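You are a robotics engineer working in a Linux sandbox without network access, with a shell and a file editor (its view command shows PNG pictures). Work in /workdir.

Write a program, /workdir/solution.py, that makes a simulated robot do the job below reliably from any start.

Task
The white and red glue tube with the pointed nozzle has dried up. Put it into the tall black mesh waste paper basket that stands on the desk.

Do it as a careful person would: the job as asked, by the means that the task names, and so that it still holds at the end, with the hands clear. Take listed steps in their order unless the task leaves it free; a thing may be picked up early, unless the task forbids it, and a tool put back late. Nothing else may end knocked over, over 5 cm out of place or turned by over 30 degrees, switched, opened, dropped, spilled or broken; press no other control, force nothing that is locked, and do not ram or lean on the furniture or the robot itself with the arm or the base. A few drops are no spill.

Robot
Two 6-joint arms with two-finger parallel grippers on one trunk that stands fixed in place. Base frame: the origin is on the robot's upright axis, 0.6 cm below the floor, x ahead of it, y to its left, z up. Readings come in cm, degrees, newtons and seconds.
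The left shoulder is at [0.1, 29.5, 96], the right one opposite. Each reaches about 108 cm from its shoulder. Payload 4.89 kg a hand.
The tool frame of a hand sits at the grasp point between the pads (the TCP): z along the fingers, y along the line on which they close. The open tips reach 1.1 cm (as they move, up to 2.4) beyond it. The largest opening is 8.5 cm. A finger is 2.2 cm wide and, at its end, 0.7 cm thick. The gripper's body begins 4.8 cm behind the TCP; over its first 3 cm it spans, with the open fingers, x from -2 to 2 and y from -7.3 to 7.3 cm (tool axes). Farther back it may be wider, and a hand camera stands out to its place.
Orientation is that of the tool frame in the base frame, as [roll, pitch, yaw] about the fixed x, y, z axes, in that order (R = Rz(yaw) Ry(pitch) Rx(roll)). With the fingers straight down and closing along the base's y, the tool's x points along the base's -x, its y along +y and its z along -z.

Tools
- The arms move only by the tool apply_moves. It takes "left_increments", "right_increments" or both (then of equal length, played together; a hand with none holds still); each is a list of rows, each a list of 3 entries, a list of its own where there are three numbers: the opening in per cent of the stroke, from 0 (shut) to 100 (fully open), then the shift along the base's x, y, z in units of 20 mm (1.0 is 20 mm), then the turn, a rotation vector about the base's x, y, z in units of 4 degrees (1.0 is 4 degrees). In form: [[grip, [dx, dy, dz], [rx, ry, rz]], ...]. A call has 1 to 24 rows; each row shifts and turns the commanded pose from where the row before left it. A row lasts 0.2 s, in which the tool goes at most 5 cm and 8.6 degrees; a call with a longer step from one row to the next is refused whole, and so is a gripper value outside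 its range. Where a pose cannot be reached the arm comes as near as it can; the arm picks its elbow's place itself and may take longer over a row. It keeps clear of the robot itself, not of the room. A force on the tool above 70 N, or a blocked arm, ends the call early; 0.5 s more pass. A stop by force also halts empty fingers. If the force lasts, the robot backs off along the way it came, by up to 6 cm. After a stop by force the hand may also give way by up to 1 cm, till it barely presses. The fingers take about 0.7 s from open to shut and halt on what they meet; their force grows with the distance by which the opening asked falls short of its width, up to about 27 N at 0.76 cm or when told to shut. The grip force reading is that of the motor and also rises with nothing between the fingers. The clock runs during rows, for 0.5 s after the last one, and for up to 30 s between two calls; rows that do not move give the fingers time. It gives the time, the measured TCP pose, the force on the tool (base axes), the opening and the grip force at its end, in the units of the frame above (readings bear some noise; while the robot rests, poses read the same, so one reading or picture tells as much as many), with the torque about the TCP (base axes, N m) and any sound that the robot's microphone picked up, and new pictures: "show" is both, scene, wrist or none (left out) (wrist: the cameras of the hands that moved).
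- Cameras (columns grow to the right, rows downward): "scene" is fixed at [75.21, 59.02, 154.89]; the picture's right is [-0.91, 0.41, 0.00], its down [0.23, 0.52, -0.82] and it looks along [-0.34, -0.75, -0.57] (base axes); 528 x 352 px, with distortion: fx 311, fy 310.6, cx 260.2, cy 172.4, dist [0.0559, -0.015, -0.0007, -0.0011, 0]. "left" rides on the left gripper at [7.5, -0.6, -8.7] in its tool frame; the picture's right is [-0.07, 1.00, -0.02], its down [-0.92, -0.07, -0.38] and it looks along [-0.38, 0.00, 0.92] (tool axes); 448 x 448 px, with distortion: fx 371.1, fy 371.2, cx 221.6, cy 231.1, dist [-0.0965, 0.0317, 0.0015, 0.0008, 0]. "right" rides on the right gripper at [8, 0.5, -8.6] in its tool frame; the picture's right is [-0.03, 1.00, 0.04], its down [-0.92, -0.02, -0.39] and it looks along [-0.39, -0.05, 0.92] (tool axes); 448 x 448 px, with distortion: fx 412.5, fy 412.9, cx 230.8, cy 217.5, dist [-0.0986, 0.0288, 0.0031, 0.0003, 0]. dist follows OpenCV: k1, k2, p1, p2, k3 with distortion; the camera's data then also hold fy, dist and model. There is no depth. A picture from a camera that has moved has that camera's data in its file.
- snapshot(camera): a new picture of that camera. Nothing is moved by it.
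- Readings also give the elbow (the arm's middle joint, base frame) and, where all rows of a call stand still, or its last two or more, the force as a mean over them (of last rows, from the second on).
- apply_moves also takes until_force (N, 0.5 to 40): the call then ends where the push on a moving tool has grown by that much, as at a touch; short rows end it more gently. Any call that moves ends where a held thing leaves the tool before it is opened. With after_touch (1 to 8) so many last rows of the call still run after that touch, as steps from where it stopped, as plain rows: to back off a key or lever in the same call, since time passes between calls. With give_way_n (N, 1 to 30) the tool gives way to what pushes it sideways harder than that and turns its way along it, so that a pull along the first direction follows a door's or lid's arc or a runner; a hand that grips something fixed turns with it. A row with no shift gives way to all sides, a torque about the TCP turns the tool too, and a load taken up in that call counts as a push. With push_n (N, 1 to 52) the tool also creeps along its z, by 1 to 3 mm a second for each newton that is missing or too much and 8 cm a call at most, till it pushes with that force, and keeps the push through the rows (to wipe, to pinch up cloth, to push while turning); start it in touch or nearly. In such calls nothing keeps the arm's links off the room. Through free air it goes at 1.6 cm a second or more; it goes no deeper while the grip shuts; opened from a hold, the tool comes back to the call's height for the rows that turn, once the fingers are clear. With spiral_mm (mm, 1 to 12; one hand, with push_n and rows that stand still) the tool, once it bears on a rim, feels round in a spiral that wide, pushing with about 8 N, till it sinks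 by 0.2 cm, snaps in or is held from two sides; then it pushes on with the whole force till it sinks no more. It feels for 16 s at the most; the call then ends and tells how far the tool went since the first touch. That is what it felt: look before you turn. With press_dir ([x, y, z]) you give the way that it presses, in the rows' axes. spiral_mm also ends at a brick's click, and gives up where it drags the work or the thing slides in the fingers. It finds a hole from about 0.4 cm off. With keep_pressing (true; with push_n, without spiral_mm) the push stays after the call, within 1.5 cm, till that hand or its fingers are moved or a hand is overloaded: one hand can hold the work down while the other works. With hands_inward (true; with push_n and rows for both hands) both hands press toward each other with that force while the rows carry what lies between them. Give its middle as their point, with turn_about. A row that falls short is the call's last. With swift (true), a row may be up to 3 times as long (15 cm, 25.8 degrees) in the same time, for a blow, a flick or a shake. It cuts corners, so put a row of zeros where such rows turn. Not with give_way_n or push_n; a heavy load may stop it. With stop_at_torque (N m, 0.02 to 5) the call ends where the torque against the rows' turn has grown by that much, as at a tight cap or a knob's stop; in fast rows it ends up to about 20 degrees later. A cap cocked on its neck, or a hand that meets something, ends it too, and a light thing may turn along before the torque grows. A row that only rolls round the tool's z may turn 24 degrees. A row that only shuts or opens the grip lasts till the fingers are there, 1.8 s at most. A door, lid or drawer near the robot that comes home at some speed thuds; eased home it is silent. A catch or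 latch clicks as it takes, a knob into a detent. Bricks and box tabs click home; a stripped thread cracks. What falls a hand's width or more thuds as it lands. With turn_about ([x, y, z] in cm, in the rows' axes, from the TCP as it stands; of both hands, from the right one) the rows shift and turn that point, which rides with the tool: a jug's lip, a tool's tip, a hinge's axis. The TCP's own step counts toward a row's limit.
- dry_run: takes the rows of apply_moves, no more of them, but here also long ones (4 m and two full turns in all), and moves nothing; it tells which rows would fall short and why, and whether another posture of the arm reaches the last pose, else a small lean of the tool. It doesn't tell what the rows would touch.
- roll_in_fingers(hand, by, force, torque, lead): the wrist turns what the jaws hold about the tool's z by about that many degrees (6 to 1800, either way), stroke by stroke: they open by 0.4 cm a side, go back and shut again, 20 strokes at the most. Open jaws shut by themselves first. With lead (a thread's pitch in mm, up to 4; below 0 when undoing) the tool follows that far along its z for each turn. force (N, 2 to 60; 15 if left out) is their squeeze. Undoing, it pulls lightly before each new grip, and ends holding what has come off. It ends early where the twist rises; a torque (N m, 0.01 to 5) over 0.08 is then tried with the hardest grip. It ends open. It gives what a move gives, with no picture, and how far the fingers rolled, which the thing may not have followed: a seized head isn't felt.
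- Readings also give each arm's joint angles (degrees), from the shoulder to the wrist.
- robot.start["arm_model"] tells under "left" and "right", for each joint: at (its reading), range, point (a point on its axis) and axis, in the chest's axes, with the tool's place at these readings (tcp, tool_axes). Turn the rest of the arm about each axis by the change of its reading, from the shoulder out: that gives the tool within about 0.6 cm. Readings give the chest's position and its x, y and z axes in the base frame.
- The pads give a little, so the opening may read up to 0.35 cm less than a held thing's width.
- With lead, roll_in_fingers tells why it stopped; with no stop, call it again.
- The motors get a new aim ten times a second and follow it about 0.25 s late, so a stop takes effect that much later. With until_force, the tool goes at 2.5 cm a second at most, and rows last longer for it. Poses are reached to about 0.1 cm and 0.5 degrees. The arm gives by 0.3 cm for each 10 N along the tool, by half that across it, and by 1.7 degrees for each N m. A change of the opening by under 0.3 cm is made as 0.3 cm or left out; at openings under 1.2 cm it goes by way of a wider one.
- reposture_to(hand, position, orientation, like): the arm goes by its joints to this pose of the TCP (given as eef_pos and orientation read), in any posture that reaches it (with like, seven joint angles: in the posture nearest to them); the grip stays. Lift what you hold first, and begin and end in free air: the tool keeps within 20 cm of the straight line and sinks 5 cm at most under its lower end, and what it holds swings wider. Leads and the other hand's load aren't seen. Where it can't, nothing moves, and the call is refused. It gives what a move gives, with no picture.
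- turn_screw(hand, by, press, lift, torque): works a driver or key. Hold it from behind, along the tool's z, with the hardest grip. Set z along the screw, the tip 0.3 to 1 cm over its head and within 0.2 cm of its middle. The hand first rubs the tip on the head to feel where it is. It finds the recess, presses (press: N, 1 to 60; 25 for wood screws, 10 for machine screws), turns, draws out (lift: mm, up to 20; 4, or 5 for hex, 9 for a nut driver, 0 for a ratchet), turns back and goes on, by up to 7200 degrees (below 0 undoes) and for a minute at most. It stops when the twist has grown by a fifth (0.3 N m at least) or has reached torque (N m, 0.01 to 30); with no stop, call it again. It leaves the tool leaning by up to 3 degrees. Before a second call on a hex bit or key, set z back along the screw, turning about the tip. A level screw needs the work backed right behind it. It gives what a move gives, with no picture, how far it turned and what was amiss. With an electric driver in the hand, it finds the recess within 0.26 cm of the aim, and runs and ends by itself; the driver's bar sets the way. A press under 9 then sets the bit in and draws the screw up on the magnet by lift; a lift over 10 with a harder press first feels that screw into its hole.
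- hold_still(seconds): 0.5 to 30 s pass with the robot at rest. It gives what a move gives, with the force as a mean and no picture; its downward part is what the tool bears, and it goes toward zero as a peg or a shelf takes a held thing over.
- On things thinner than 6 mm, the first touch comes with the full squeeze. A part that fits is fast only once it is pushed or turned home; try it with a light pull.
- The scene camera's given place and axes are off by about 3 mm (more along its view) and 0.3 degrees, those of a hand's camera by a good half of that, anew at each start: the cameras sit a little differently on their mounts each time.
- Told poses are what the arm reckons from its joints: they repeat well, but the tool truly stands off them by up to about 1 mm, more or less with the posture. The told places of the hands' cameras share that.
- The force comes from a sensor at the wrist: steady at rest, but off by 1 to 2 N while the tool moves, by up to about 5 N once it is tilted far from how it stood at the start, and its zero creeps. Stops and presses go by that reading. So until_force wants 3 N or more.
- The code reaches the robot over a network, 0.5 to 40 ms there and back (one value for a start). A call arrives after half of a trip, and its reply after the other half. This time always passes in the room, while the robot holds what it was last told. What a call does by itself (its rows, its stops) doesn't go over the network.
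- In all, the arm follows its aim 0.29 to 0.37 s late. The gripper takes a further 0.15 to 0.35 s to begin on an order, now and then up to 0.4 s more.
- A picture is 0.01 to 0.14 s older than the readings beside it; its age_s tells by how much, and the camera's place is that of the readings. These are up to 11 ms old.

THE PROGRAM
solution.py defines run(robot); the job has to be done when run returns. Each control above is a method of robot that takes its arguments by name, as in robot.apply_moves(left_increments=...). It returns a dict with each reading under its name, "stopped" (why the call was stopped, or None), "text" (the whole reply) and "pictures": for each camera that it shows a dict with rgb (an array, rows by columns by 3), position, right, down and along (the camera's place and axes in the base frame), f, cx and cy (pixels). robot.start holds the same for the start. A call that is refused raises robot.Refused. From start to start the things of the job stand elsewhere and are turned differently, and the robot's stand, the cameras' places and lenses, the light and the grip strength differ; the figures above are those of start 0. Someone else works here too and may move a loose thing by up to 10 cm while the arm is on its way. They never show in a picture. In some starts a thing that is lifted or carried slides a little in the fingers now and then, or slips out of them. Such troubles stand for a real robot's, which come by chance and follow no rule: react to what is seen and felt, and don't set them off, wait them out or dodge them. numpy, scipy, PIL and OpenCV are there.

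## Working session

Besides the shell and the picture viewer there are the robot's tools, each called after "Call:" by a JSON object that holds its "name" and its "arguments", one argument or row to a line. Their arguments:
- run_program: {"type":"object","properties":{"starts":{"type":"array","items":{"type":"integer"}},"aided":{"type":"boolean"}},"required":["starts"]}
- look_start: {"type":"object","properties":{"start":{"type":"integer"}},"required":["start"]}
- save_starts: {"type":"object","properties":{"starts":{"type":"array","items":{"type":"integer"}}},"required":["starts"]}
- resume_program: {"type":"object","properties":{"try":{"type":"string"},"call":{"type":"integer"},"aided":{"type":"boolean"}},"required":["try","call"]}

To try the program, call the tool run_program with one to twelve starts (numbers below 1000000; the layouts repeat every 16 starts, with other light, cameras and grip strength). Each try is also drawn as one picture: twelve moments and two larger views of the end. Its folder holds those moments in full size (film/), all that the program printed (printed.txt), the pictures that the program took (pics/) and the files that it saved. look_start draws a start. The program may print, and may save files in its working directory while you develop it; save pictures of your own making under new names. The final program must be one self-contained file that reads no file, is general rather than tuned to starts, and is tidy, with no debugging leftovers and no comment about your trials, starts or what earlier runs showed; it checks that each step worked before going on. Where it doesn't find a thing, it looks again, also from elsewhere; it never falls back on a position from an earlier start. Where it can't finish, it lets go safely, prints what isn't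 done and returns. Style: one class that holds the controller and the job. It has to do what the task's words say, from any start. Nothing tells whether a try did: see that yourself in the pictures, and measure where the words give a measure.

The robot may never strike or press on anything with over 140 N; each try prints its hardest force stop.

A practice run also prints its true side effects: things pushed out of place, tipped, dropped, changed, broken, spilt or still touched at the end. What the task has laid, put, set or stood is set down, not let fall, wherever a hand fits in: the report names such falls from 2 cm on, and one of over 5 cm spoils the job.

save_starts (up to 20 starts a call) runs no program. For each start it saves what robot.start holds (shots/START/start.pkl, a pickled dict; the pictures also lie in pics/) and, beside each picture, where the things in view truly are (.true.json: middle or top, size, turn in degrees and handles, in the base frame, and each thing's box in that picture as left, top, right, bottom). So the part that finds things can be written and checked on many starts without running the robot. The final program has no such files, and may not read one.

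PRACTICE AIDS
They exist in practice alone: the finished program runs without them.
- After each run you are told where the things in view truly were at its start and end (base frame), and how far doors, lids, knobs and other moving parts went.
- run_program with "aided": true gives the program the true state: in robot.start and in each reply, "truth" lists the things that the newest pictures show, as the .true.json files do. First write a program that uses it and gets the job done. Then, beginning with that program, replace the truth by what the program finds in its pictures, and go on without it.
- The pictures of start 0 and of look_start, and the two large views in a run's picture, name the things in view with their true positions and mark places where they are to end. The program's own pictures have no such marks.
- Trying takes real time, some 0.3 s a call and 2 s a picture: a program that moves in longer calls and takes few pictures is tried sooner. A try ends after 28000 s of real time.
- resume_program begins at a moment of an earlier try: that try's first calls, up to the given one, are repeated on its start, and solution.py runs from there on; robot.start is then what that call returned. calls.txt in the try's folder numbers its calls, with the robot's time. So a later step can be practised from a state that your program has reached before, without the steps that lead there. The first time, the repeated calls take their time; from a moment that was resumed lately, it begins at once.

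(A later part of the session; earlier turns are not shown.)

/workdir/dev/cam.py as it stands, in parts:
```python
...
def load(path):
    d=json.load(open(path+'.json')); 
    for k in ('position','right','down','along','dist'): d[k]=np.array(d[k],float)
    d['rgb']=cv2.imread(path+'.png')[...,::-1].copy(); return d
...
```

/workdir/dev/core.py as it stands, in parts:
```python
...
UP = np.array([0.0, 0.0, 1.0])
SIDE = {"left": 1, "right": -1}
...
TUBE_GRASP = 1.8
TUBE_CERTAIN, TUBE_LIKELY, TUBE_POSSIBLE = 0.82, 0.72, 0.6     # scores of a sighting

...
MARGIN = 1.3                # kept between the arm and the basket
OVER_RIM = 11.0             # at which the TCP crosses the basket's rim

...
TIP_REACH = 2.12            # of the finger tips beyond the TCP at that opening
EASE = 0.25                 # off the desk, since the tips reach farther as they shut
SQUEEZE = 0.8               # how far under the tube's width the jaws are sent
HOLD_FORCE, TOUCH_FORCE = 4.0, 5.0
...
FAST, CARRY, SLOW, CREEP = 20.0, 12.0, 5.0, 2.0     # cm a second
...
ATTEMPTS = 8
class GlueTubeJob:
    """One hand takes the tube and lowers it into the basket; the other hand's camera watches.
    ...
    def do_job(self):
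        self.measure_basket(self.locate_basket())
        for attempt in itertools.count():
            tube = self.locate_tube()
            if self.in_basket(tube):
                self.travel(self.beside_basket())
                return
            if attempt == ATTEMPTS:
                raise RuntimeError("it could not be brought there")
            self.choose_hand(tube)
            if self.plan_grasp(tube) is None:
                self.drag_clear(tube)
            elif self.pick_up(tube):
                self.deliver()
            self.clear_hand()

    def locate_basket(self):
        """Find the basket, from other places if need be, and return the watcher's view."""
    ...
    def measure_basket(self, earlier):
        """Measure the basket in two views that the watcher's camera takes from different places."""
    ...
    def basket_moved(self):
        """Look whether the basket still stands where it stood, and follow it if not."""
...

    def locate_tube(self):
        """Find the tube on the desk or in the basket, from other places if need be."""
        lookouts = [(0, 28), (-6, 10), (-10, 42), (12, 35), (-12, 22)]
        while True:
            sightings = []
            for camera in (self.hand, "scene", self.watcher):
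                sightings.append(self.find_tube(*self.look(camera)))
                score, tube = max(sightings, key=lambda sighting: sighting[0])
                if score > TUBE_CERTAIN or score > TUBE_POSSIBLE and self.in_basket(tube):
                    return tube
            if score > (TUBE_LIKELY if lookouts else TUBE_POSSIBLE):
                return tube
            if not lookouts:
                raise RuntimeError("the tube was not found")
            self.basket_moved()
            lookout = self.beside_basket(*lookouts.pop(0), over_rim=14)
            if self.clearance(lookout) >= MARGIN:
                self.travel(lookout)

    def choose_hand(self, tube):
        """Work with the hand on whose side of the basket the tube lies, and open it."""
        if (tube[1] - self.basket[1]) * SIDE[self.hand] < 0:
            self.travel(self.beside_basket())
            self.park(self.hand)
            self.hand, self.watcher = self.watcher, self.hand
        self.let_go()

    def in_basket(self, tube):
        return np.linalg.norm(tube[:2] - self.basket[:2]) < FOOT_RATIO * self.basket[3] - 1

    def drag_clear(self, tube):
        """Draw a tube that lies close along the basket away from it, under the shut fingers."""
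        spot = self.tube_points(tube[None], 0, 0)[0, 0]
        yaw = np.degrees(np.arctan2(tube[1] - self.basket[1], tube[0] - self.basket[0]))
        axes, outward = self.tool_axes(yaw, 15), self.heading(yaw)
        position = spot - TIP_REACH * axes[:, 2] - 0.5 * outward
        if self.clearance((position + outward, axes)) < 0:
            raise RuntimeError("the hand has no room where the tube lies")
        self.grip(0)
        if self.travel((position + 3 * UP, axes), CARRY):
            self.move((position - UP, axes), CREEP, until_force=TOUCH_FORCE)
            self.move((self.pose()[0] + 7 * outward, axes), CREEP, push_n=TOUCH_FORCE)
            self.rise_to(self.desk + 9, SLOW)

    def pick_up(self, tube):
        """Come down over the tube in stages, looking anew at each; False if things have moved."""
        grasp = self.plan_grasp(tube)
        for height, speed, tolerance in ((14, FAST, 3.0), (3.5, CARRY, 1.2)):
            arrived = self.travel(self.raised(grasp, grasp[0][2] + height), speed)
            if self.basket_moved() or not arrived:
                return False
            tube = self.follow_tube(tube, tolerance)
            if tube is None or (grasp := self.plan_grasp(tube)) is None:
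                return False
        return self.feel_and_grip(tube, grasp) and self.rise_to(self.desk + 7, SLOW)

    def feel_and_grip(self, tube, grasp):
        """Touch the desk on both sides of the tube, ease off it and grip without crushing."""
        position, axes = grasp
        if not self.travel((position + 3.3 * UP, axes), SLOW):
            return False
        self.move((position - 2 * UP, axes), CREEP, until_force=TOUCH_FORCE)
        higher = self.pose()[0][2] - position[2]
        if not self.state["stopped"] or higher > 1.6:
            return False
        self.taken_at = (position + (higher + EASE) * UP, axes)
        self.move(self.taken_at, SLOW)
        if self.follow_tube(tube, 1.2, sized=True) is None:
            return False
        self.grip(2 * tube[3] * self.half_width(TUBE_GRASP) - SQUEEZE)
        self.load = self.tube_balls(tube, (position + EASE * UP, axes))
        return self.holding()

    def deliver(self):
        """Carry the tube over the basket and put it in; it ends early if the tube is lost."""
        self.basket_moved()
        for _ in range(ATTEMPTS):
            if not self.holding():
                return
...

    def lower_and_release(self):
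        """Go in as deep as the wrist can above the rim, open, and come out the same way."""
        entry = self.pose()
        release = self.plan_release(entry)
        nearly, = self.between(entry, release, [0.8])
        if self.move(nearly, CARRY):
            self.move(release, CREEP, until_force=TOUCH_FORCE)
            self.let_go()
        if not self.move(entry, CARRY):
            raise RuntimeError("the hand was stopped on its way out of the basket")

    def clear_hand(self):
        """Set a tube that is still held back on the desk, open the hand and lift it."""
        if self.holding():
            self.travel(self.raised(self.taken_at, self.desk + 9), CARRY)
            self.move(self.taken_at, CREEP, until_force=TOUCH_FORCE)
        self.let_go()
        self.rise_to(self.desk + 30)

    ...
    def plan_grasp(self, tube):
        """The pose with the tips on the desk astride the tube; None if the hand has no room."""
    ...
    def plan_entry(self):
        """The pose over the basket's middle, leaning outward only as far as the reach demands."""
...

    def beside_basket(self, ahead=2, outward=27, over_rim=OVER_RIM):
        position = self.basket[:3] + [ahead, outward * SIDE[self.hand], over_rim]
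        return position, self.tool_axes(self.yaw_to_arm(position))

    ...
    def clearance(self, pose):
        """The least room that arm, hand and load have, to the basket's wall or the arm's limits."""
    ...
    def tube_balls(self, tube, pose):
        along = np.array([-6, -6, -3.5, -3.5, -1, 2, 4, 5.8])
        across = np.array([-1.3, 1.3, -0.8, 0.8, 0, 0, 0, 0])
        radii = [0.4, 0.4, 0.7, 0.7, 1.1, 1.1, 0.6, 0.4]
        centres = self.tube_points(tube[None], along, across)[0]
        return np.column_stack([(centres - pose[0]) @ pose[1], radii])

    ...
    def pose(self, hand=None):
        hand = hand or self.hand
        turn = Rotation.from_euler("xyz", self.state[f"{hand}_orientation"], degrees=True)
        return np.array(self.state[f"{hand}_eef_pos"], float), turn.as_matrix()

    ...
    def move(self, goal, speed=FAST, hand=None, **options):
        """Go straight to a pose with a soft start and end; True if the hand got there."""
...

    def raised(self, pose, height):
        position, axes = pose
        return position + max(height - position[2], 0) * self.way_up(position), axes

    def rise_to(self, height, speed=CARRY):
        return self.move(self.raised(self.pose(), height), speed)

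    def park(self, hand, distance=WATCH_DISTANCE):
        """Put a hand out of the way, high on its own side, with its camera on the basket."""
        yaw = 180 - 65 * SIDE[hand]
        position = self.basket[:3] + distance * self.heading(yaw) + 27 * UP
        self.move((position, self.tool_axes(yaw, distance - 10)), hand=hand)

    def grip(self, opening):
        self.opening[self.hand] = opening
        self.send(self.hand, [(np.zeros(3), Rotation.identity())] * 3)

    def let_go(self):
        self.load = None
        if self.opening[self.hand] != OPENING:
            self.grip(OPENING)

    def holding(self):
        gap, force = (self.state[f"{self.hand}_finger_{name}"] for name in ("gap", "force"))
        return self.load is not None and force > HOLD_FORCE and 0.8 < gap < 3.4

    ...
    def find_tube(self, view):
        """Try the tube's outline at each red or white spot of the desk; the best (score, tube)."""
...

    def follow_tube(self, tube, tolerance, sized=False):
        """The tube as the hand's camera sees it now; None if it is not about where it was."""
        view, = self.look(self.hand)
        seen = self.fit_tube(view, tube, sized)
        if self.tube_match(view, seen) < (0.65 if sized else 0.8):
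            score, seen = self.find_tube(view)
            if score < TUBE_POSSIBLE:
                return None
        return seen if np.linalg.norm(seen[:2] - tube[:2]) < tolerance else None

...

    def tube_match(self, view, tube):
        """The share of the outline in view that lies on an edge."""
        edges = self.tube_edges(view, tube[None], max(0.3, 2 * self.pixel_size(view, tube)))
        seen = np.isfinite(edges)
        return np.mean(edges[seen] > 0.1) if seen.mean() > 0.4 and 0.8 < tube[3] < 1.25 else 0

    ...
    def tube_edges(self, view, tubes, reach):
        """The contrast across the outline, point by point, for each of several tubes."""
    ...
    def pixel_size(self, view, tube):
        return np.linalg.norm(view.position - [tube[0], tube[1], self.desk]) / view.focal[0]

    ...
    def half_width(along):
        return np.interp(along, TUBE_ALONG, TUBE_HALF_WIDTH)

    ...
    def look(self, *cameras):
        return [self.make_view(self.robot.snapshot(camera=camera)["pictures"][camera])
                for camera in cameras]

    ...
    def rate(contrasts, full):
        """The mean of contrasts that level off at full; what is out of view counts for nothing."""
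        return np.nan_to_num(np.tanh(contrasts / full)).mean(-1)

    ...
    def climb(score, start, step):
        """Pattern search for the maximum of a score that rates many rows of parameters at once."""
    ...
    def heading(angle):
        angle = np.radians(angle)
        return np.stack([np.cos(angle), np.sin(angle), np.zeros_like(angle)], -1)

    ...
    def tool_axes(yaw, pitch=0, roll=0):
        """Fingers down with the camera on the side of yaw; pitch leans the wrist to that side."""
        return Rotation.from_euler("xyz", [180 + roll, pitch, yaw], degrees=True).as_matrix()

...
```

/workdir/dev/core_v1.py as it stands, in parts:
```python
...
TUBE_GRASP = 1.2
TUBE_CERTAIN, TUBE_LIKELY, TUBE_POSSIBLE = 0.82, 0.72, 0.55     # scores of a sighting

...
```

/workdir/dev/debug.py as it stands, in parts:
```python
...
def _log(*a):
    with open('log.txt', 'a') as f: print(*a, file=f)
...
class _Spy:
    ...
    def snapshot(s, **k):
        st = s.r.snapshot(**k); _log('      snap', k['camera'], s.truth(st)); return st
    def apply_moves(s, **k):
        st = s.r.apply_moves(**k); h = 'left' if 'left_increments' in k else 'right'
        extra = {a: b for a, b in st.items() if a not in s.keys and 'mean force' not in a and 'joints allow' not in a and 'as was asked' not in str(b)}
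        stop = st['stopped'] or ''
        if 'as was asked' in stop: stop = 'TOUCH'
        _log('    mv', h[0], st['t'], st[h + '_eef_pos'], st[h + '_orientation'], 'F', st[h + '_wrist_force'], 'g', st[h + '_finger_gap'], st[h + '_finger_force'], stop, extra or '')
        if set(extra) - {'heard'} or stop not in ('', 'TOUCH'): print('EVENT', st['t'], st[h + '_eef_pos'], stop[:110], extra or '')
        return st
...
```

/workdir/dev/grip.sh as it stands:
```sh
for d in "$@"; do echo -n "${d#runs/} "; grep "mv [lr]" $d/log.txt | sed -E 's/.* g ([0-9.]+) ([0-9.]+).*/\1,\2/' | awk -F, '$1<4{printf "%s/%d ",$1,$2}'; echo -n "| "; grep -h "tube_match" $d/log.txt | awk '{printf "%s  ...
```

View /workdir/dev/m0.png

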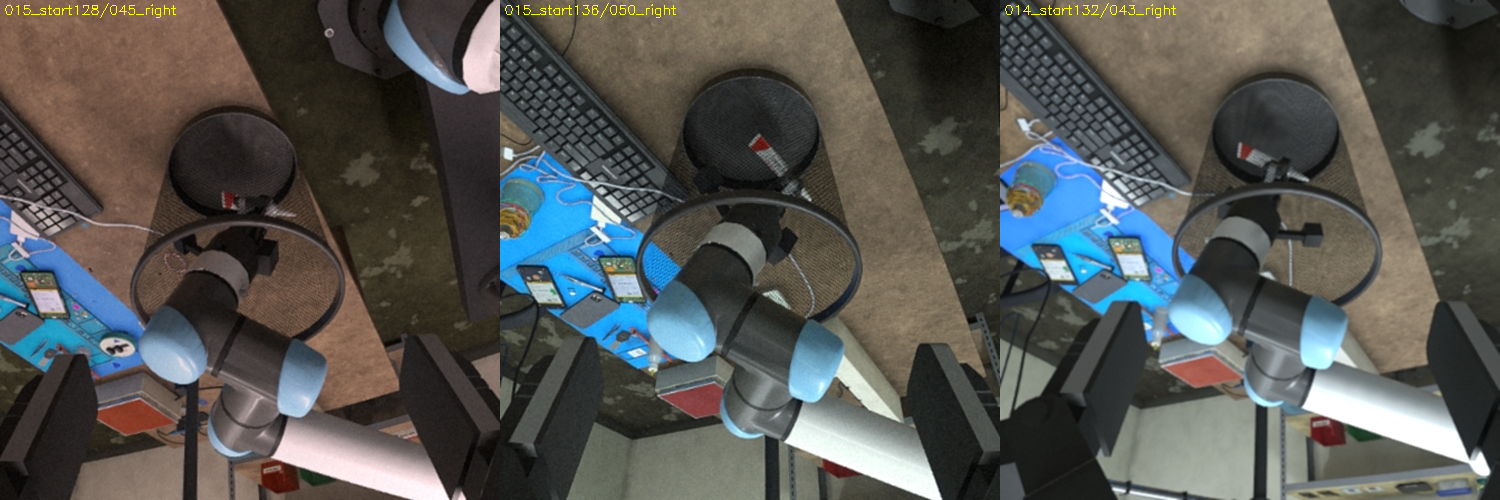

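```bash
cd /workdir && python - <<'E'
s=open('dev/core.py').read()
def rep(a,b):
    global s
    assert s.count(a)==1,(s.count(a),a)
    s=s.replace(a,b)
def between(a,b,new):
    global s
    i=s.index(a); j=s.index(b,i); s=s[:i]+new+s[j:]
rep("0.82, 0.72, 0.6 ","0.82, 0.72, 0.55 ")
rep("tube = self.locate_tube()","tube = self.locate_tube(may_be_inside=attempt > 0)")
between("    def locate_tube(self):","    def choose_hand",'''    def locate_tube(self, may_be_inside):
        """Find the tube on the desk or in the basket, from other places if need be."""
        lookouts = [(-6, 28), (-10, 8), (-14, 42), (0, 18), (-3, 2)]
        while True:
            sightings = []
            for camera in (self.hand, "scene", self.watcher):
                score, tube = self.find_tube(*self.look(camera))
                inside = may_be_inside and score > TUBE_POSSIBLE and self.in_basket(tube)
                if inside or score > TUBE_CERTAIN:
                    return tube
                sightings.append((score, tube))
            score, tube = max(sightings, key=lambda sighting: sighting[0])
            if score > TUBE_LIKELY:
                return tube
            if not lookouts:
                raise RuntimeError("the tube was not found")
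            lookout = self.beside_basket(*lookouts.pop(0))
            if self.clearance(lookout) >= MARGIN:
                self.approach(lookout, FAST)

''')
rep("        if self.travel((position + 3 * UP, axes), CARRY):\n            self.move((position - UP","        if self.approach((position + 3 * UP, axes), CARRY):\n            self.move((position - UP")
between("    def pick_up(self, tube):","    def lower_and_release",'''    def pick_up(self, tube):
        """Come down over the tube in stages, looking anew at each; False if things have moved."""
        grasp = self.plan_grasp(tube)
        for height, speed, tolerance in ((14, FAST, 3.0), (4, CARRY, 1.2)):
            if not self.approach(self.raised(grasp, grasp[0][2] + height), speed):
                return False
            tube = self.follow_tube(tube, tolerance)
            if tube is None or (grasp := self.plan_grasp(tube)) is None:
                return False
        return self.feel_and_grip(tube, grasp)

    def feel_and_grip(self, tube, grasp):
        """Touch the desk on both sides of the tube, ease off it and grip without crushing."""
        position, axes = grasp
        if not self.travel((position + 3.3 * UP, axes), SLOW):
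            return False
        self.move((position - 2 * UP, axes), CREEP, until_force=TOUCH_FORCE)
        higher = self.pose()[0][2] - position[2]
        if not self.state["stopped"] or higher > 1.6:
            return False
        self.taken_at = (position + (higher + EASE) * UP, axes)
        self.move(self.taken_at, SLOW)
        self.grip(2 * tube[3] * self.half_width(TUBE_GRASP) - SQUEEZE)
        self.load = self.tube_balls(tube, (position + EASE * UP, axes))
        return self.holding()

    def deliver(self):
        """Carry the tube over the basket and put it in; it ends early if the tube is lost."""
        self.approach(self.raised(self.taken_at, self.desk + 7), SLOW)
        for _ in range(ATTEMPTS):
            if self.holding() and self.approach(self.plan_entry(), CARRY):
                self.lower_and_release()

''')
rep('''    def raised(self, pose, height):''','''    def approach(self, goal, speed):
        """Travel to a pose; False if the basket was moved or the tube was lost on the way."""
        arrived = self.travel(goal, speed)
        if not arrived:
            self.state = self.robot.hold_still(seconds=1)
        if self.basket_moved() or (self.load is not None and not self.holding()):
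            return False
        if not arrived:
            raise RuntimeError("something is in the arm's way")
        return True

    def raised(self, pose, height):''')
rep("def beside_basket(self, ahead=2, outward=27, over_rim=OVER_RIM):","def beside_basket(self, ahead=0, outward=27):")
rep("outward * SIDE[self.hand], over_rim]","outward * SIDE[self.hand], OVER_RIM]")
between("    def follow_tube","    def tube_match",'''    def follow_tube(self, tube, tolerance):
        """The tube as the hand's camera sees it now; None if it is not about where it was."""
        view, = self.look(self.hand)
        seen = self.fit_tube(view, tube)
        if self.tube_match(view, seen) < 0.8:
            score, seen = self.find_tube(view)
            if score < TUBE_POSSIBLE:
                return None
        return seen if np.linalg.norm(seen[:2] - tube[:2]) < tolerance else None

    def fit_tube(self, view, tube):
        for reach, step in ((0.6, 0.4), (max(0.15, 1.5 * self.pixel_size(view, tube)), 0.16)):
            tube = self.climb(lambda tubes: self.rate(self.tube_edges(view, tubes, reach), 0.6),
                              tube, step * np.array([1, 1, 10, 0.1]))
        return tube

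''')
open('dev/core.py','w').write(s)
s=open('dev/debug.py').read()
s=s.replace("    def apply_moves(s, **k):","    def hold_still(s, **k):\n        st = s.r.hold_still(**k); _log('    hold', st['t'], 'g', st['left_finger_gap'], st['left_finger_force'], st.get('heard')); return st\n    def apply_moves(s, **k):")
s=s.replace("if set(extra) - {'heard'} or","if set(extra) - {'heard', 'stops so far'} or").replace("stop[:110], extra or '')","stop[:130], [a for a in extra if 'stop' not in a])")
open('dev/debug.py','w').write(s)
E
cat > dev/sliptest.py <<'E'

# test only: lose the tube at a chosen point of the carry, or misplace what the program believes
def run(robot):
    spy = _Spy(robot); j = GlueTubeJob(spy)
    kind = int(abs(robot.start['left_eef_pos'][0]) * 100 + .5) % 1000
    T = spy.T; key = (round(T['w']['centre'][0]), round(T['w']['centre'][1]))
    dist = CASES.get(key, 20); print('case', key, dist)
    real = j.travel; done = []
    def travel(goal, speed=FAST):
        if j.load is not None and not done and goal[0][2] > j.basket[2]:
            done.append(1)
            top = j.raised(j.pose(), j.basket[2] + OVER_RIM); j.move(top, CARRY)
            P = j.between(top, goal, np.linspace(0, 1, 60))
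            j.move(min(P, key=lambda p: abs(np.linalg.norm(p[0][:2] - j.basket[:2]) - dist)), CARRY)
            o = j.opening['left']; j.grip(3.2); j.grip(o); return False
        return real(goal, speed)
    j.travel = travel
    j.run()
CASES = {(50, -14): 14.5, (51, -10): 13.5, (51, -9): 13.5, (47, -10): 40, (52, -20): 15, (56, -11): 11, (57, -11): 11, (52, -16): 14}
E
cat dev/core.py dev/debug.py dev/sliptest.py > solution.py
```

```text
(no output)
```

Call:
{"name": "run_program", "arguments": {
  "starts": [144,145,146,147,148,149],
  "aided": true
}}

```text
start 144: the program ran to its end; ended at 82 s after 50 calls; force stops 0; side effects: none; picture: runs/016_start144/film.png
truly, at the start (base frame, cm): glue tube middle [52.8, 14.1, 77.3], turned -143.0 degrees; waste paper basket middle [49.9, -14.2, 92.0], turned -31.0 degrees
truly, at the end (base frame, cm): glue tube middle [48.7, -13.3, 77.8], turned 91.0 degrees; waste paper basket middle [49.8, -14.2, 92.0], turned -31.0 degrees
truly, parts that move: red test button slides from 0 (shut) to 2 (open) mm: -0 at the start, -0 to -0 on the way, -0 at the end; pad minus key slides from 0 (shut) to 2 (open) mm: -0 at the start, -0 to -0 on the way, -0 at the end; pad star key slides from 0 (shut) to 2 (open) mm: -0 at the start, -0 to -0 on the way, -0 at the end; pad plus key slides from 0 (shut) to 2 (open) mm: -0 at the start, -0 to -0 on the way, -0 at the end; pad 9 key slides from 0 (shut) to 2 (open) mm: -0 at the start, -0 to -0 on the way, -0 at the end; pad slash key slides from 0 (shut) to 2 (open) mm: -0 at the start, -0 to -0 on the way, -0 at the end; pad 6 key slides from 0 (shut) to 2 (open) mm: -0 at the start, -0 to -0 on the way, -0 at the end; pad 8 key slides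 from 0 (shut) to 2 (open) mm: -0 at the start, -0 to -0 on the way, -0 at the end
case (50, -14) 14.5
tube [ 52.63  13.72 307.5    1.01]
tube [ 44.01  17.16 311.7    1.01]
release ([ 46.41 -10.86  88.86] R[-173.   19.  -20.]) gap 5.8
tube [ 48.64 -13.28 180.8    1.02]
Done: the glue tube lies in the waste paper basket.

start 145: the program ran to its end; ended at 77 s after 48 calls; force stops 0; side effects: none; picture: runs/016_start145/film.png
truly, at the start (base frame, cm): glue tube middle [50.3, 18.2, 76.3], turned 122.0 degrees; waste paper basket middle [51.3, -9.5, 89.8], turned 178.0 degrees
truly, at the end (base frame, cm): glue tube middle [49.6, -11.0, 76.7], turned -118.0 degrees; waste paper basket middle [51.3, -9.5, 89.8], turned 178.0 degrees
truly, parts that move: red test button slides from 0 (shut) to 2 (open) mm: -0 at the start, -0 to -0 on the way, -0 at the end; pad minus key slides from 0 (shut) to 2 (open) mm: -0 at the start, -0 to -0 on the way, -0 at the end; pad star key slides from 0 (shut) to 2 (open) mm: -0 at the start, -0 to -0 on the way, -0 at the end; pad plus key slides from 0 (shut) to 2 (open) mm: -0 at the start, -0 to -0 on the way, -0 at the end; pad slash key slides from 0 (shut) to 2 (open) mm: -0 at the start, -0 to -0 on the way, -0 at the end; pad 9 key slides from 0 (shut) to 2 (open) mm: -0 at the start, -0 to -0 on the way, -0 at the end; Pause key slides from 0 (shut) to 2 (open) mm: -0 at the start, -0 to -0 on the way, -0 at the end; Num key slides from 0 (shut) to 2 (open) mm: -0 at the start, -0 to -0 on the way, -0 at the end
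case (51, -10) 13.5
tube [ 49.92  18.02 212.4    0.93]
tube [ 45.19   6.91 200.9    0.92]
release ([49.61 -8.23 85.56] R[180. -20. 143.]) gap 3.2
tube [ 49.4  -11.   152.6    0.92]
Done: the glue tube lies in the waste paper basket.

start 146: the program ran to its end; ended at 77 s after 48 calls; force stops 0; side effects: none; picture: runs/016_start146/film.png
truly, at the start (base frame, cm): glue tube middle [45.2, 16.6, 75.9], turned 9.0 degrees; waste paper basket middle [47.0, -10.1, 89.4], turned 109.0 degrees
truly, at the end (base frame, cm): glue tube middle [45.5, -9.6, 76.3], turned 57.0 degrees; waste paper basket middle [47.0, -10.1, 89.4], turned 109.0 degrees; pink braided ring middle [65.8, 13.1, 75.4]
truly, parts that move: red test button slides from 0 (shut) to 2 (open) mm: -0 at the start, -0 to -0 on the way, -0 at the end; pad minus key slides from 0 (shut) to 2 (open) mm: -0 at the start, -0 to -0 on the way, -0 at the end; pad star key slides from 0 (shut) to 2 (open) mm: -0 at the start, -0 to -0 on the way, -0 at the end; pad plus key slides from 0 (shut) to 2 (open) mm: -0 at the start, -0 to -0 on the way, -0 at the end; pad 9 key slides from 0 (shut) to 2 (open) mm: -0 at the start, -0 to -0 on the way, -0 at the end; pad slash key slides from 0 (shut) to 2 (open) mm: -0 at the start, -0 to -0 on the way, -0 at the end; pad 6 key slides from 0 (shut) to 2 (open) mm: -0 at the start, -0 to -0 on the way, -0 at the end; pad 8 key slides from 0 (shut) to 2 (open) mm: -0 at the start, -0 to -0 on the way, -0 at the end
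case (47, -10) 40
tube [45.15 16.77 99.3   0.93]
tube [ 52.1   34.3  241.1    0.95]
release ([45.56 -8.81 85.58] R[180. -20. 140.]) gap 4.6
tube [ 45.46  -9.67 146.7    0.93]
Done: the glue tube lies in the waste paper basket.

start 147: the program ran to its end; ended at 53 s after 53 calls; force stops 0; side effects: glue tube on the floor; picture: runs/016_start147/film.png
truly, at the start (base frame, cm): glue tube middle [58.2, 16.4, 77.2], turned 145.0 degrees; waste paper basket middle [51.8, -19.7, 91.5], turned -27.0 degrees
truly, at the end (base frame, cm): glue tube middle [33.4, 25.2, 1.2], turned -4.0 degrees; waste paper basket middle [51.8, -19.7, 91.5], turned -27.0 degrees
truly, parts that move: red test button slides from 0 (shut) to 2 (open) mm: -0 at the start, -0 to -0 on the way, -0 at the end; pad minus key slides from 0 (shut) to 2 (open) mm: -0 at the start, -0 to -0 on the way, -0 at the end; pad star key slides from 0 (shut) to 2 (open) mm: -0 at the start, -0 to -0 on the way, -0 at the end; pad plus key slides from 0 (shut) to 2 (open) mm: -0 at the start, -0 to -0 on the way, -0 at the end; pad 9 key slides from 0 (shut) to 2 (open) mm: -0 at the start, -0 to -0 on the way, -0 at the end; pad slash key slides from 0 (shut) to 2 (open) mm: -0 at the start, -0 to -0 on the way, -0 at the end; pad 6 key slides from 0 (shut) to 2 (open) mm: -0 at the start, -0 to -0 on the way, -0 at the end; pad 8 key slides from 0 (shut) to 2 (open) mm: -0 at the start, -0 to -0 on the way, -0 at the end
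case (52, -20) 15
tube [ 57.97  16.07 235.     0.97]
Not done: the glue tube is not known to be in the basket (the tube was not found).

start 148: the program ran to its end; ended at 38 s after 26 calls; force stops 0; side effects: none; picture: runs/016_start148/film.png
truly, at the start (base frame, cm): glue tube middle [51.8, 24.2, 76.1], turned 34.0 degrees; waste paper basket middle [56.5, -10.6, 90.7], turned 177.0 degrees
truly, at the end (base frame, cm): glue tube middle [62.6, -8.7, 76.5], turned -166.0 degrees; waste paper basket middle [56.5, -10.6, 90.7], turned 177.0 degrees; pink braided ring middle [71.5, 10.9, 75.6]
truly, parts that move: red test button slides from 0 (shut) to 2 (open) mm: -0 at the start, -0 to -0 on the way, -0 at the end; boom lamp switch turns from -12 (shut) to 12 (open) degrees: -12 at the start, -12 to -12 on the way, -12 at the end
case (56, -11) 11
tube [ 51.56  24.27 123.4    1.01]
tube [ 62.62  -9.24 283.8    0.99]
Done: the glue tube lies in the waste paper basket.

start 149: the program ran to its end; ended at 44 s after 31 calls; force stops 0; side effects: none; picture: runs/016_start149/film.png
truly, at the start (base frame, cm): glue tube middle [39.6, 13.4, 77.6], turned 19.0 degrees; waste paper basket middle [52.1, -16.5, 90.9], turned -77.0 degrees
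truly, at the end (base frame, cm): glue tube middle [51.2, -21.4, 77.9], turned 46.0 degrees; waste paper basket middle [52.1, -16.5, 90.9], turned -76.0 degrees; pink braided ring middle [67.5, 2.9, 77.2]
truly, parts that move: red test button slides from 0 (shut) to 2 (open) mm: -0 at the start, -0 to -0 on the way, -0 at the end
case (52, -16) 14
tube [ 39.66  13.29 109.2    0.97]
tube [ 50.76 -23.32 315.6    1.  ]
Done: the glue tube lies in the waste paper basket.
```

```bash
cd /workdir && sed -i 's/^OVER_RIM = 11.0  /OVER_RIM = 8.0   /' dev/core.py && sh dev/grip.sh runs/016_* && cat > dev/placetest.py <<'E'

# test only: first lay the tube at an awkward place, or falsify what the program believes
def run(robot):
    spy = _Spy(robot); j = GlueTubeJob(spy)
    c = np.array(spy.T['w']['centre'][:2]); lay = int(np.argmin(np.linalg.norm(LAYOUT - c, axis=1)))
    kind, *a = CASES[lay]; print('case', lay, kind, a)
    if kind == 'place':
        r, bearing, rel = a
        j.measure_basket(j.locate_basket()); tube = j.locate_tube(False); j.let_go(); assert j.pick_up(tube)
        j.rise_to(j.desk + 7, SLOW)
        p0, R0 = j.taken_at; c0 = np.r_[tube[:2], 0]
        best = []
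        for rel2 in (rel, rel + 180):
            Z = Rotation.from_euler('z', bearing + rel2 - tube[2], degrees=True).as_matrix()
            c1 = np.r_[j.basket[:2], 0] + max(r, 20.5) * j.heading(bearing)
            pose = (c1 + Z @ (p0 - c0), Z @ R0); best.append((min(j.clearance(pose), 2.5) - pose[1][0, 0], pose, c1))
        _, pose, c1 = max(best, key=lambda b: b[0]); j.taken_at = pose
        j.clear_hand()
        if r < 20.5:
            out = j.heading(bearing); axes = j.tool_axes(bearing, 20)
            tip = c1 + (j.desk + 1.2) * UP - TIP_REACH * axes[:, 2]
            j.travel((tip + 4.5 * out + 5 * UP, axes)); j.move((tip + 4.5 * out, axes), SLOW)
            j.move((tip + (r - 20.5 + 2.2) * out, axes), CREEP); j.move((tip + 4 * out + 3 * UP, axes), SLOW)
        j.travel(j.beside_basket(-14, 27)); j.move((np.array([36, 13, 128.]), j.tool_axes(180)))
        j.move((np.array([36, -14, 130.]), j.tool_axes(180)), hand='right')
        st = dict(j.state); st['arm_model'] = robot.start['arm_model']
        st['pictures'] = {k: spy.snapshot(camera=k)['pictures'][k] for k in ('left', 'right', 'scene')}
        print('placed', spy.T['g']['centre'], spy.T['g']['yaw'] + 90, '%.1f' % np.linalg.norm(spy.T['g']['centre'][:2] - c), st['t'])
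        spy.start = st; j = GlueTubeJob(spy)
    elif kind == 'basket':
        real = j.measure_basket
        def measure(v):
            real(v); j.basket[:2] += a; j.park('right')
        j.measure_basket = measure
    elif kind == 'tube':
        real = j.locate_tube
        j.locate_tube = lambda may_be_inside: real(may_be_inside) + (0 if may_be_inside else np.array([*a, 0]))
    j.run()
LAYOUT = np.array([[49.9,-14.2],[51.3,-9.5],[47,-10.1],[51.8,-19.7],[56.5,-10.6],[52.1,-16.5],[51.9,-5.9],[49.1,-5.5],[54.4,-11],[54.1,-23.1],[54.2,-14.7],[52.4,-16],[52.1,-22.3],[49.2,-12.8],[51,-24],[54.1,-24.8]])
CASES = {0: ('place', 12.3, 85, 90), 1: ('place', 13.5, 100, 90), 2: ('place', 24, -95, 40), 3: ('basket', 0, -10), 4: ('basket', -8, 6), 6: ('tube', -7, 7, 40),
         7: ('place', 14.8, 90, 90), 8: ('basket', 9, -2), 9: ('place', 19, 50, 90), 10: ('tube', 1.5, 1.5, 15), 12: ('place', 11.6, 70, 90), 13: ('place', 21, -70, 90), 15: ('basket', 0, 10)}
E
cat dev/core.py dev/debug.py dev/placetest.py > solution.py
```

```text
016_start144 2.16/32 2.16/32 2.16/32 2.16/33 3.21/0 1.41/0 2.16/31 2.16/31 2.16/31 2.16/31 2.16/31 2.16/31 | 1.00 1.00 1.00 1.00 | 0.97 0.77 0.76 0.59 0.98 | thud 1
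016_start145 1.8/40 1.8/40 1.77/40 1.77/39 3.19/0 1.27/0 1.77/43 1.77/42 1.71/40 1.71/40 1.67/37 1.67/37 | 1.00 1.00 1.00 1.00 | 0.97 0.89 0.92 | thud 1
016_start146 1.98/29 1.98/29 1.98/29 1.98/30 3.19/0 1.33/0 1.98/29 1.98/29 1.98/30 1.98/30 1.98/29 1.98/30 | 1.00 1.00 1.00 1.00 | 0.97 0.00 0.94 0.89 | thud 1
016_start147 1.84/35 1.84/35 1.84/36 1.84/35 3.23/0 1.36/0 | 1.00 0.99 | 0.96 0.17 0 0.59 0.00 0.00 0.61 0.00 0 0.60 0.25 0.00 0.61 0.26 0 0.58 0.36 0 0.60 | thud 1
016_start148 2.12/17 2.12/17 2.12/17 2.12/17 3.19/0 1.48/0 | 1.00 1.00 | 0.98 0.92 | thud 1
016_start149 2.03/32 2.03/32 2.03/32 2.03/32 3.18/0 1.47/0 | 1.00 0.99 | 0.92 0.00 0.72 | thud 1
```

Call:
{"name": "run_program", "arguments": {
  "starts": [160,161,162,163,164,166],
  "aided": true
}}

```text
start 160: the program ran to its end; ended at 64 s after 35 calls; force stops 0; side effects: none; picture: runs/017_start160/film.png
truly, at the start (base frame, cm): glue tube middle [52.8, 14.1, 77.3], turned -143.0 degrees; waste paper basket middle [49.9, -14.2, 92.0], turned -31.0 degrees
truly, at the end (base frame, cm): glue tube middle [50.5, -0.5, 77.3], turned -117.0 degrees; waste paper basket middle [49.9, -14.2, 92.0], turned -31.0 degrees
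truly, parts that move: red test button slides from 0 (shut) to 2 (open) mm: -0 at the start, -0 to -0 on the way, -0 at the end; pad minus key slides from 0 (shut) to 2 (open) mm: -0 at the start, -0 to -0 on the way, -0 at the end; pad star key slides from 0 (shut) to 2 (open) mm: -0 at the start, -0 to -0 on the way, -0 at the end; pad plus key slides from 0 (shut) to 2 (open) mm: -0 at the start, -0 to -0 on the way, -0 at the end; pad 9 key slides from 0 (shut) to 2 (open) mm: -0 at the start, -0 to -0 on the way, -0 at the end; pad slash key slides from 0 (shut) to 2 (open) mm: -0 at the start, -0 to -0 on the way, -0 at the end; pad 6 key slides from 0 (shut) to 2 (open) mm: -0 at the start, -0 to -0 on the way, -0 at the end; pad 8 key slides from 0 (shut) to 2 (open) mm: -0 at the start, -0 to -0 on the way, -0 at the end
case 0 place [12.3, 85, 90]
tube [ 52.97  13.88 306.9    1.03]
placed [50.5, -0.5, 77.3] -27.0 13.7 56.9
tube [ 50.78  -0.67 332.9    1.03]
Not done: the glue tube is not known to be in the basket (the hand has no room where the tube lies).

start 161: the program ran to its end; ended at 108 s after 57 calls; force stops 0; side effects: none; picture: runs/017_start161/film.png
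truly, at the start (base frame, cm): glue tube middle [50.5, 18.3, 76.3], turned 122.0 degrees; waste paper basket middle [51.3, -9.5, 89.8], turned 178.0 degrees
truly, at the end (base frame, cm): glue tube middle [51.9, -5.1, 76.7], turned -111.0 degrees; waste paper basket middle [51.3, -9.5, 89.8], turned 178.0 degrees; pink braided ring middle [71.2, 8.0, 75.9]; red test button middle [77.6, 27.9, 77.5], slid to -0.0 (shut 0.0, open 0.2)
truly, parts that move: red test button slides from 0 (shut) to 2 (open) mm: -0 at the start, -0 to -0 on the way, -0 at the end; pad minus key slides from 0 (shut) to 2 (open) mm: -0 at the start, -0 to -0 on the way, -0 at the end; pad star key slides from 0 (shut) to 2 (open) mm: -0 at the start, -0 to -0 on the way, -0 at the end; pad plus key slides from 0 (shut) to 2 (open) mm: -0 at the start, -0 to -0 on the way, -0 at the end; pad slash key slides from 0 (shut) to 2 (open) mm: -0 at the start, -0 to -0 on the way, -0 at the end; pad 9 key slides from 0 (shut) to 2 (open) mm: -0 at the start, -0 to -0 on the way, -0 at the end; Pause key slides from 0 (shut) to 2 (open) mm: -0 at the start, -0 to -0 on the way, -0 at the end; Num key slides from 0 (shut) to 2 (open) mm: -0 at the start, -0 to -0 on the way, -0 at the end
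case 1 place [13.5, 100, 90]
tube [ 50.31  18.35 212.     0.94]
placed [49.3, 6.0, 76.3] 204.0 15.6 56.8
tube [ 49.1    6.13 204.3    0.92]
release ([48.02 -6.84 85.91] R[-177.    9.  -17.]) gap 6.9
tube [ 51.68  -5.07 159.7    0.91]
Done: the glue tube lies in the waste paper basket.

start 162: the program crashed; ended at 22 s after 15 calls; force stops 0; side effects: glue tube is still touched; picture: runs/017_start162/film.png
truly, at the start (base frame, cm): glue tube middle [45.2, 16.6, 75.9], turned 9.0 degrees; waste paper basket middle [47.0, -10.1, 89.4], turned 109.0 degrees
truly, at the end (base frame, cm): glue tube middle [45.2, 16.6, 80.4], turned 10.0 degrees; waste paper basket middle [47.0, -10.1, 89.4], turned 109.0 degrees; pink braided ring middle [65.8, 13.0, 75.4]; battery tester middle [75.3, 30.6, 76.4], turned 91.0 degrees; white charging lead middle [77.2, 7.2, 75.9]; boom lamp plug middle [65.4, 49.2, 80.7], turned 95.0 degrees; pad minus key middle [75.3, -6.8, 77.4], slid to -0.0 (shut 0.0, open 0.2); pad star key middle [75.5, -8.7, 77.4], slid to -0.0 (shut 0.0, open 0.2); pad plus key middle [78.2, -6.4, 77.4], slid to -0.0 (shut 0.0, open 0.2); pad 9 key middle [77.4, -8.4, 77.4], slid to -0.0 (shut 0.0, open 0.2); pad slash key middle [75.8, -10.5, 77.4], slid to -0.0 (shut 0.0, open 0.2); pad 6 key middle [79.3, -8.2, 77.4], slid to -0.0 (shut 0.0, open 0.2); pad 8 key middle [77.6, -10.3, 77.4], slid to -0.0 (shut 0.0, open 0.2); Num key middle [76.0, -12.4, 77.4], slid to -0.0 (shut 0.0, open 0.2); Pause key middle [74.0, -14.9, 77.4], slid to -0.0 (shut 0.0, open 0.2); pad Enter key middle [81.9, -6.0, 77.4], slid to -0.0 (shut 0.0, open 0.2)
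truly, parts that move: red test button slides from 0 (shut) to 2 (open) mm: -0 at the start, -0 to -0 on the way, -0 at the end; pad minus key slides from 0 (shut) to 2 (open) mm: -0 at the start, -0 to -0 on the way, -0 at the end; pad star key slides from 0 (shut) to 2 (open) mm: -0 at the start, -0 to -0 on the way, -0 at the end; pad plus key slides from 0 (shut) to 2 (open) mm: -0 at the start, -0 to -0 on the way, -0 at the end; pad 9 key slides from 0 (shut) to 2 (open) mm: -0 at the start, -0 to -0 on the way, -0 at the end; pad slash key slides from 0 (shut) to 2 (open) mm: -0 at the start, -0 to -0 on the way, -0 at the end; pad 6 key slides from 0 (shut) to 2 (open) mm: -0 at the start, -0 to -0 on the way, -0 at the end; pad 8 key slides from 0 (shut) to 2 (open) mm: -0 at the start, -0 to -0 on the way, -0 at the end
case 2 place [24, -95, 40]
tube [45.15 16.55 99.9   0.94]
Traceback (most recent call last):
  File "solution.py", line 801, in run
    j.clear_hand()
    ~~~~~~~~~~~~^^
  File "solution.py", line 235, in clear_hand
    self.travel(self.raised(self.taken_at, self.desk + 9), CARRY)
    ~~~~~~~~~~~^^^^^^^^^^^^^^^^^^^^^^^^^^^^^^^^^^^^^^^^^^^^^^^^^^
  File "solution.py", line 420, in travel
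    raise RuntimeError("there is no clear way round the basket")
RuntimeError: there is no clear way round the basket

start 163: the program ran to its end; ended at 54 s after 35 calls; force stops 0; side effects: none; picture: runs/017_start163/film.png
truly, at the start (base frame, cm): glue tube middle [58.2, 16.4, 77.2], turned 145.0 degrees; waste paper basket middle [51.8, -19.7, 91.5], turned -27.0 degrees
truly, at the end (base frame, cm): glue tube middle [49.9, -16.4, 77.6], turned -160.0 degrees; waste paper basket middle [51.8, -19.7, 91.5], turned -27.0 degrees; pink braided ring middle [73.3, 4.8, 76.7]
truly, parts that move: red test button slides from 0 (shut) to 2 (open) mm: -0 at the start, -0 to -0 on the way, -0 at the end; pad minus key slides from 0 (shut) to 2 (open) mm: -0 at the start, -0 to -0 on the way, -0 at the end; pad star key slides from 0 (shut) to 2 (open) mm: -0 at the start, -0 to -0 on the way, -0 at the end; pad plus key slides from 0 (shut) to 2 (open) mm: -0 at the start, -0 to -0 on the way, -0 at the end; pad 9 key slides from 0 (shut) to 2 (open) mm: -0 at the start, -0 to -0 on the way, -0 at the end; pad slash key slides from 0 (shut) to 2 (open) mm: -0 at the start, -0 to -0 on the way, -0 at the end; pad 6 key slides from 0 (shut) to 2 (open) mm: -0 at the start, -0 to -0 on the way, -0 at the end; pad 8 key slides from 0 (shut) to 2 (open) mm: -0 at the start, -0 to -0 on the way, -0 at the end
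case 3 basket [0, -10]
tube [ 57.63  16.18 234.7    0.96]
BASKET MOVED [ 51.99 -19.8  106.76  13.54]
FAILED pick_up 13.7
tube [ 58.01  16.16 234.9    0.95]
release ([ 49.76 -17.74  88.26] R[180. -25. 137.]) gap 5.4
tube [ 49.91 -16.15 109.9    0.95]
Done: the glue tube lies in the waste paper basket.

start 164: the program ran to its end; ended at 55 s after 35 calls; force stops 0; side effects: none; picture: runs/017_start164/film.png
truly, at the start (base frame, cm): glue tube middle [51.8, 24.1, 76.1], turned 34.0 degrees; waste paper basket middle [56.5, -10.6, 90.7], turned 177.0 degrees
truly, at the end (base frame, cm): glue tube middle [54.6, -11.2, 76.5], turned -93.0 degrees; waste paper basket middle [56.5, -10.6, 90.7], turned 177.0 degrees; pink braided ring middle [71.5, 10.9, 75.6]
truly, parts that move: red test button slides from 0 (shut) to 2 (open) mm: -0 at the start, -0 to -0 on the way, -0 at the end; Pause key slides from 0 (shut) to 2 (open) mm: -0 at the start, -0 to -0 on the way, -0 at the end; Scr key slides from 0 (shut) to 2 (open) mm: -0 at the start, -0 to -0 on the way, -0 at the end; pad minus key slides from 0 (shut) to 2 (open) mm: -0 at the start, -0 to -0 on the way, -0 at the end; pad star key slides from 0 (shut) to 2 (open) mm: -0 at the start, -0 to -0 on the way, -0 at the end; pad slash key slides from 0 (shut) to 2 (open) mm: -0 at the start, -0 to -0 on the way, -0 at the end; Num key slides from 0 (shut) to 2 (open) mm: -0 at the start, -0 to -0 on the way, -0 at the end; Prt key slides from 0 (shut) to 2 (open) mm: -0 at the start, -0 to -0 on the way, -0 at the end
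case 4 basket [-8, 6]
tube [ 51.15  24.55 123.8    0.99]
BASKET MOVED [ 56.6  -10.81 106.4   13.11]
FAILED pick_up 13.3
tube [ 51.69  24.79 123.4    1.  ]
release ([ 55.74 -10.13  87.9 ] R[180. -20. 144.]) gap 6.1
tube [ 54.3  -10.76 176.6    1.  ]
Done: the glue tube lies in the waste paper basket.

start 166: the program ran to its end; ended at 54 s after 31 calls; force stops 0; side effects: none; picture: runs/017_start166/film.png
truly, at the start (base frame, cm): glue tube middle [54.0, 27.1, 75.7], turned 178.0 degrees; waste paper basket middle [51.9, -5.9, 89.0], turned -88.0 degrees
truly, at the end (base frame, cm): glue tube middle [48.8, -7.5, 76.1], turned 59.0 degrees; waste paper basket middle [51.9, -5.9, 89.0], turned -88.0 degrees; pink braided ring middle [68.3, 10.2, 75.3]; red test button middle [74.4, 30.1, 76.9], slid to -0.0 (shut 0.0, open 0.2); boom lamp plug middle [70.2, 46.3, 80.5], turned 91.0 degrees; battery tester middle [78.8, 27.1, 76.3], turned 87.0 degrees
truly, parts that move: red test button slides from 0 (shut) to 2 (open) mm: -0 at the start, -0 to -0 on the way, -0 at the end; board holder jaw slides from 0 (shut) to 26 (open) mm: -0 at the start, -0 to -0 on the way, -0 at the end; pad minus key slides from 0 (shut) to 2 (open) mm: -0 at the start, -0 to -0 on the way, -0 at the end; pad plus key slides from 0 (shut) to 2 (open) mm: -0 at the start, -0 to -0 on the way, -0 at the end; pad star key slides from 0 (shut) to 2 (open) mm: -0 at the start, -0 to -0 on the way, -0 at the end; Pause key slides from 0 (shut) to 2 (open) mm: -0 at the start, -0 to -0 on the way, -0 at the end; pad slash key slides from 0 (shut) to 2 (open) mm: -0 at the start, -0 to -0 on the way, -0 at the end; Num key slides from 0 (shut) to 2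 (open) mm: -0 at the start, -0 to -0 on the way, -0 at the end
case 6 tube [-7, 7, 40]
tube [ 54.14  26.82 267.8    0.95]
FAILED pick_up 9.5
tube [ 53.9   26.86 268.     0.95]
release ([50.29 -4.7  84.29] R[180. -20. 145.]) gap 3.9
tube [ 49.16  -7.94 148.6    0.85]
Done: the glue tube lies in the waste paper basket.
```

```bash
cd /workdir && sh dev/grip.sh runs/017_*; tail -32 runs/016_start145/log.txt | grep -v basket_m | cut -c1-130 | head -20; cat > dev/tp4.py <<'E'
import pickle,numpy as np
from core import *
np.set_printoptions(precision=1,suppress=True,linewidth=200)
d=pickle.load(open(f'shots/0/start.pkl','rb'))
v=GlueTubeJob(SimpleNamespace(start=d)); v.basket=np.array([50,-14,107,13.]); v.desk=76.5
for b in (40,65,90,120):
  for r in (11.5,12.5,13.7):
    out=[]
    for flip in (0,180):
      for pitch in (15,20,25,30,35,40):
        spot=np.r_[(v.basket[:3]+r*v.heading(b))[:2],v.desk+.72]
        axes=v.tool_axes(b+flip,-pitch if flip else pitch); p=spot-TIP_REACH*axes[:,2]+1.3*UP
        out.append(v.clearance((p,axes)))
    print(b,r,np.array(out))
E
python dev/tp4.py
```

```text
017_start160 2.11/24 2.11/24 2.11/25 2.11/24 | 1.00 0.99 | 0.97 0.90 | thud 0
017_start161 1.68/39 1.68/38 1.68/38 1.68/38 1.64/41 1.64/42 1.64/42 1.6/40 1.6/29 1.6/30 | 1.00 1.00 1.00 1.00 | 0.97 0.96 0.81 | thud 0
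017_start162 1.92/25 1.92/25 | 1.00 1.00 | 0.97 | thud 0
017_start163 2.0/21 2.0/21 2.0/21 2.0/21 2.0/22 2.0/22 | 1.00 1.00 | 0.97 0.96 0.89 | thud 0
017_start164 2.01/41 2.01/41 2.01/41 1.95/40 1.95/40 1.95/39 | 1.00 1.00 | 0.96 0.96 0.92 | thud 0
017_start166 1.61/34 1.61/34 1.61/34 1.56/35 1.56/35 1.56/35 | 0.01 1.00 0.97 | 0.98 0.96 0.97 0.95 | thud 0
      snap left [('g', [45.3, 7.1, 76.3], 21.0, 173), ('w', [51.3, -9.5], [75.7, 103.9], 12.3)]
       tube_match 1.00
follow_tube -> [ 44.79   6.95 200.9    0.9 ]  0.0s
plan_grasp -> ([43.14  6.75 78.77] R[-168.    0. -159.])  0.0s
    mv l 44.2 [43.18, 6.7, 82.03] [-167.9, 0.1, -159.1] F [0.4, 0.0, 0.0] g 4.68 0.0  
    mv l 47.3 [43.16, 6.72, 78.26] [-168.0, 0.0, -159.1] F [0.2, 0.2, 0.4] g 4.68 0.1 TOUCH 
    mv l 48.5 [43.15, 6.7, 78.54] [-168.2, -0.4, -159.1] F [-0.2, 0.0, 0.1] g 4.68 0.1  
    mv l 51.0 [43.14, 6.71, 78.46] [-168.2, -0.3, -159.1] F [0.4, 0.4, -0.1] g 1.77 43.2  
pick_up -> True  0.2s
    mv l 53.1 [42.96, 7.28, 83.09] [-167.9, 0.1, -159.1] F [0.6, 0.5, -1.7] g 1.77 42.5  
      snap right [('g', [45.2, 7.6, 81.0], 22.0, 174), ('w', [51.3, -9.5], [75.7, 103.9], 12.3)]
plan_entry -> ([ 52.04 -10.06 115.06] R[180.   0. 143.])  0.0s
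    mv l 57.0 [41.21, 10.76, 115.0] [-167.9, 0.1, -159.1] F [0.6, -0.2, -1.1] g 1.71 40.5  
    mv l 60.0 [52.07, -10.0, 115.1] [-179.8, -0.2, 142.7] F [0.2, 0.2, -0.3] g 1.71 40.2  
      snap right [('g', [54.2, -11.5, 112.8], -38.0, 166), ('w', [51.3, -9.5], [75.7, 103.9], 12.3)]
plan_release -> ([49.61 -8.23 85.56] R[180. -20. 143.])  0.1s
    mv l 63.2 [50.09, -8.68, 91.51] [179.8, -15.8, 142.8] F [-0.7, 0.3, 0.3] g 1.67 37.5  
    mv l 67.2 [49.59, -8.23, 85.45] [-179.7, -19.8, 142.1] F [-0.8, 0.4, 0.0] g 1.67 37.8  
    mv l 69.1 [49.57, -8.23, 85.53] [179.9, -20.0, 142.3] F [-1.0, 0.5, 0.6] g 4.77 0.0  
    mv l 72.7 [52.04, -10.0, 115.01] [-179.6, -0.4, 142.5] F [0.6, 0.1, 0.0] g 4.77 0.1  
40 11.5 [-2.1 -2.1 -1.   0.1  0.3  0.4 -1.4  0.1 -0.5 -1.7 -2.5 -1.3]
40 12.5 [-2.2 -1.1  0.   1.1  1.3  1.4 -0.6 -0.3 -1.5 -2.7 -1.5 -0.3]
40 13.7 [-1.   0.1  1.2  2.3  2.5  2.6 -0.3 -1.5 -2.7 -1.6 -0.4  0.9]
65 11.5 [-2.1 -2.1 -1.   0.1  0.3  0.4 -1.   0.1 -0.5 -1.7 -2.5 -1.3]
65 12.5 [-2.2 -1.1  0.   1.1  1.3  1.4 -0.  -0.3 -1.5 -2.7 -1.5 -0.3]
65 13.7 [-1.   0.1  1.2  2.3  2.5  2.6 -0.3 -1.5 -2.7 -1.6 -0.4  0.9]
90 11.5 [-2.1 -2.1 -1.   0.1  0.3  0.4 -1.   0.1 -0.5 -1.7 -2.5 -1.3]
90 12.5 [-2.2 -1.1  0.   1.1  1.3  1.4 -0.  -0.3 -1.5 -2.7 -1.5 -0.3]
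90 13.7 [-1.   0.1  1.2  2.3  2.5  2.6 -0.3 -1.5 -2.7 -1.6 -0.4  0.9]
120 11.5 [-2.1 -2.1 -1.   0.1  0.3  0.4 -1.   0.1 -0.5 -1.7 -2.5 -1.3]
120 12.5 [-2.2 -1.1  0.   1.1  1.3  1.4 -0.  -0.3 -1.5 -2.7 -1.5 -0.3]
120 13.7 [-1.   0.1  1.2  2.3  2.5  2.6 -0.3 -1.5 -2.7 -1.6 -0.4  0.9]
```

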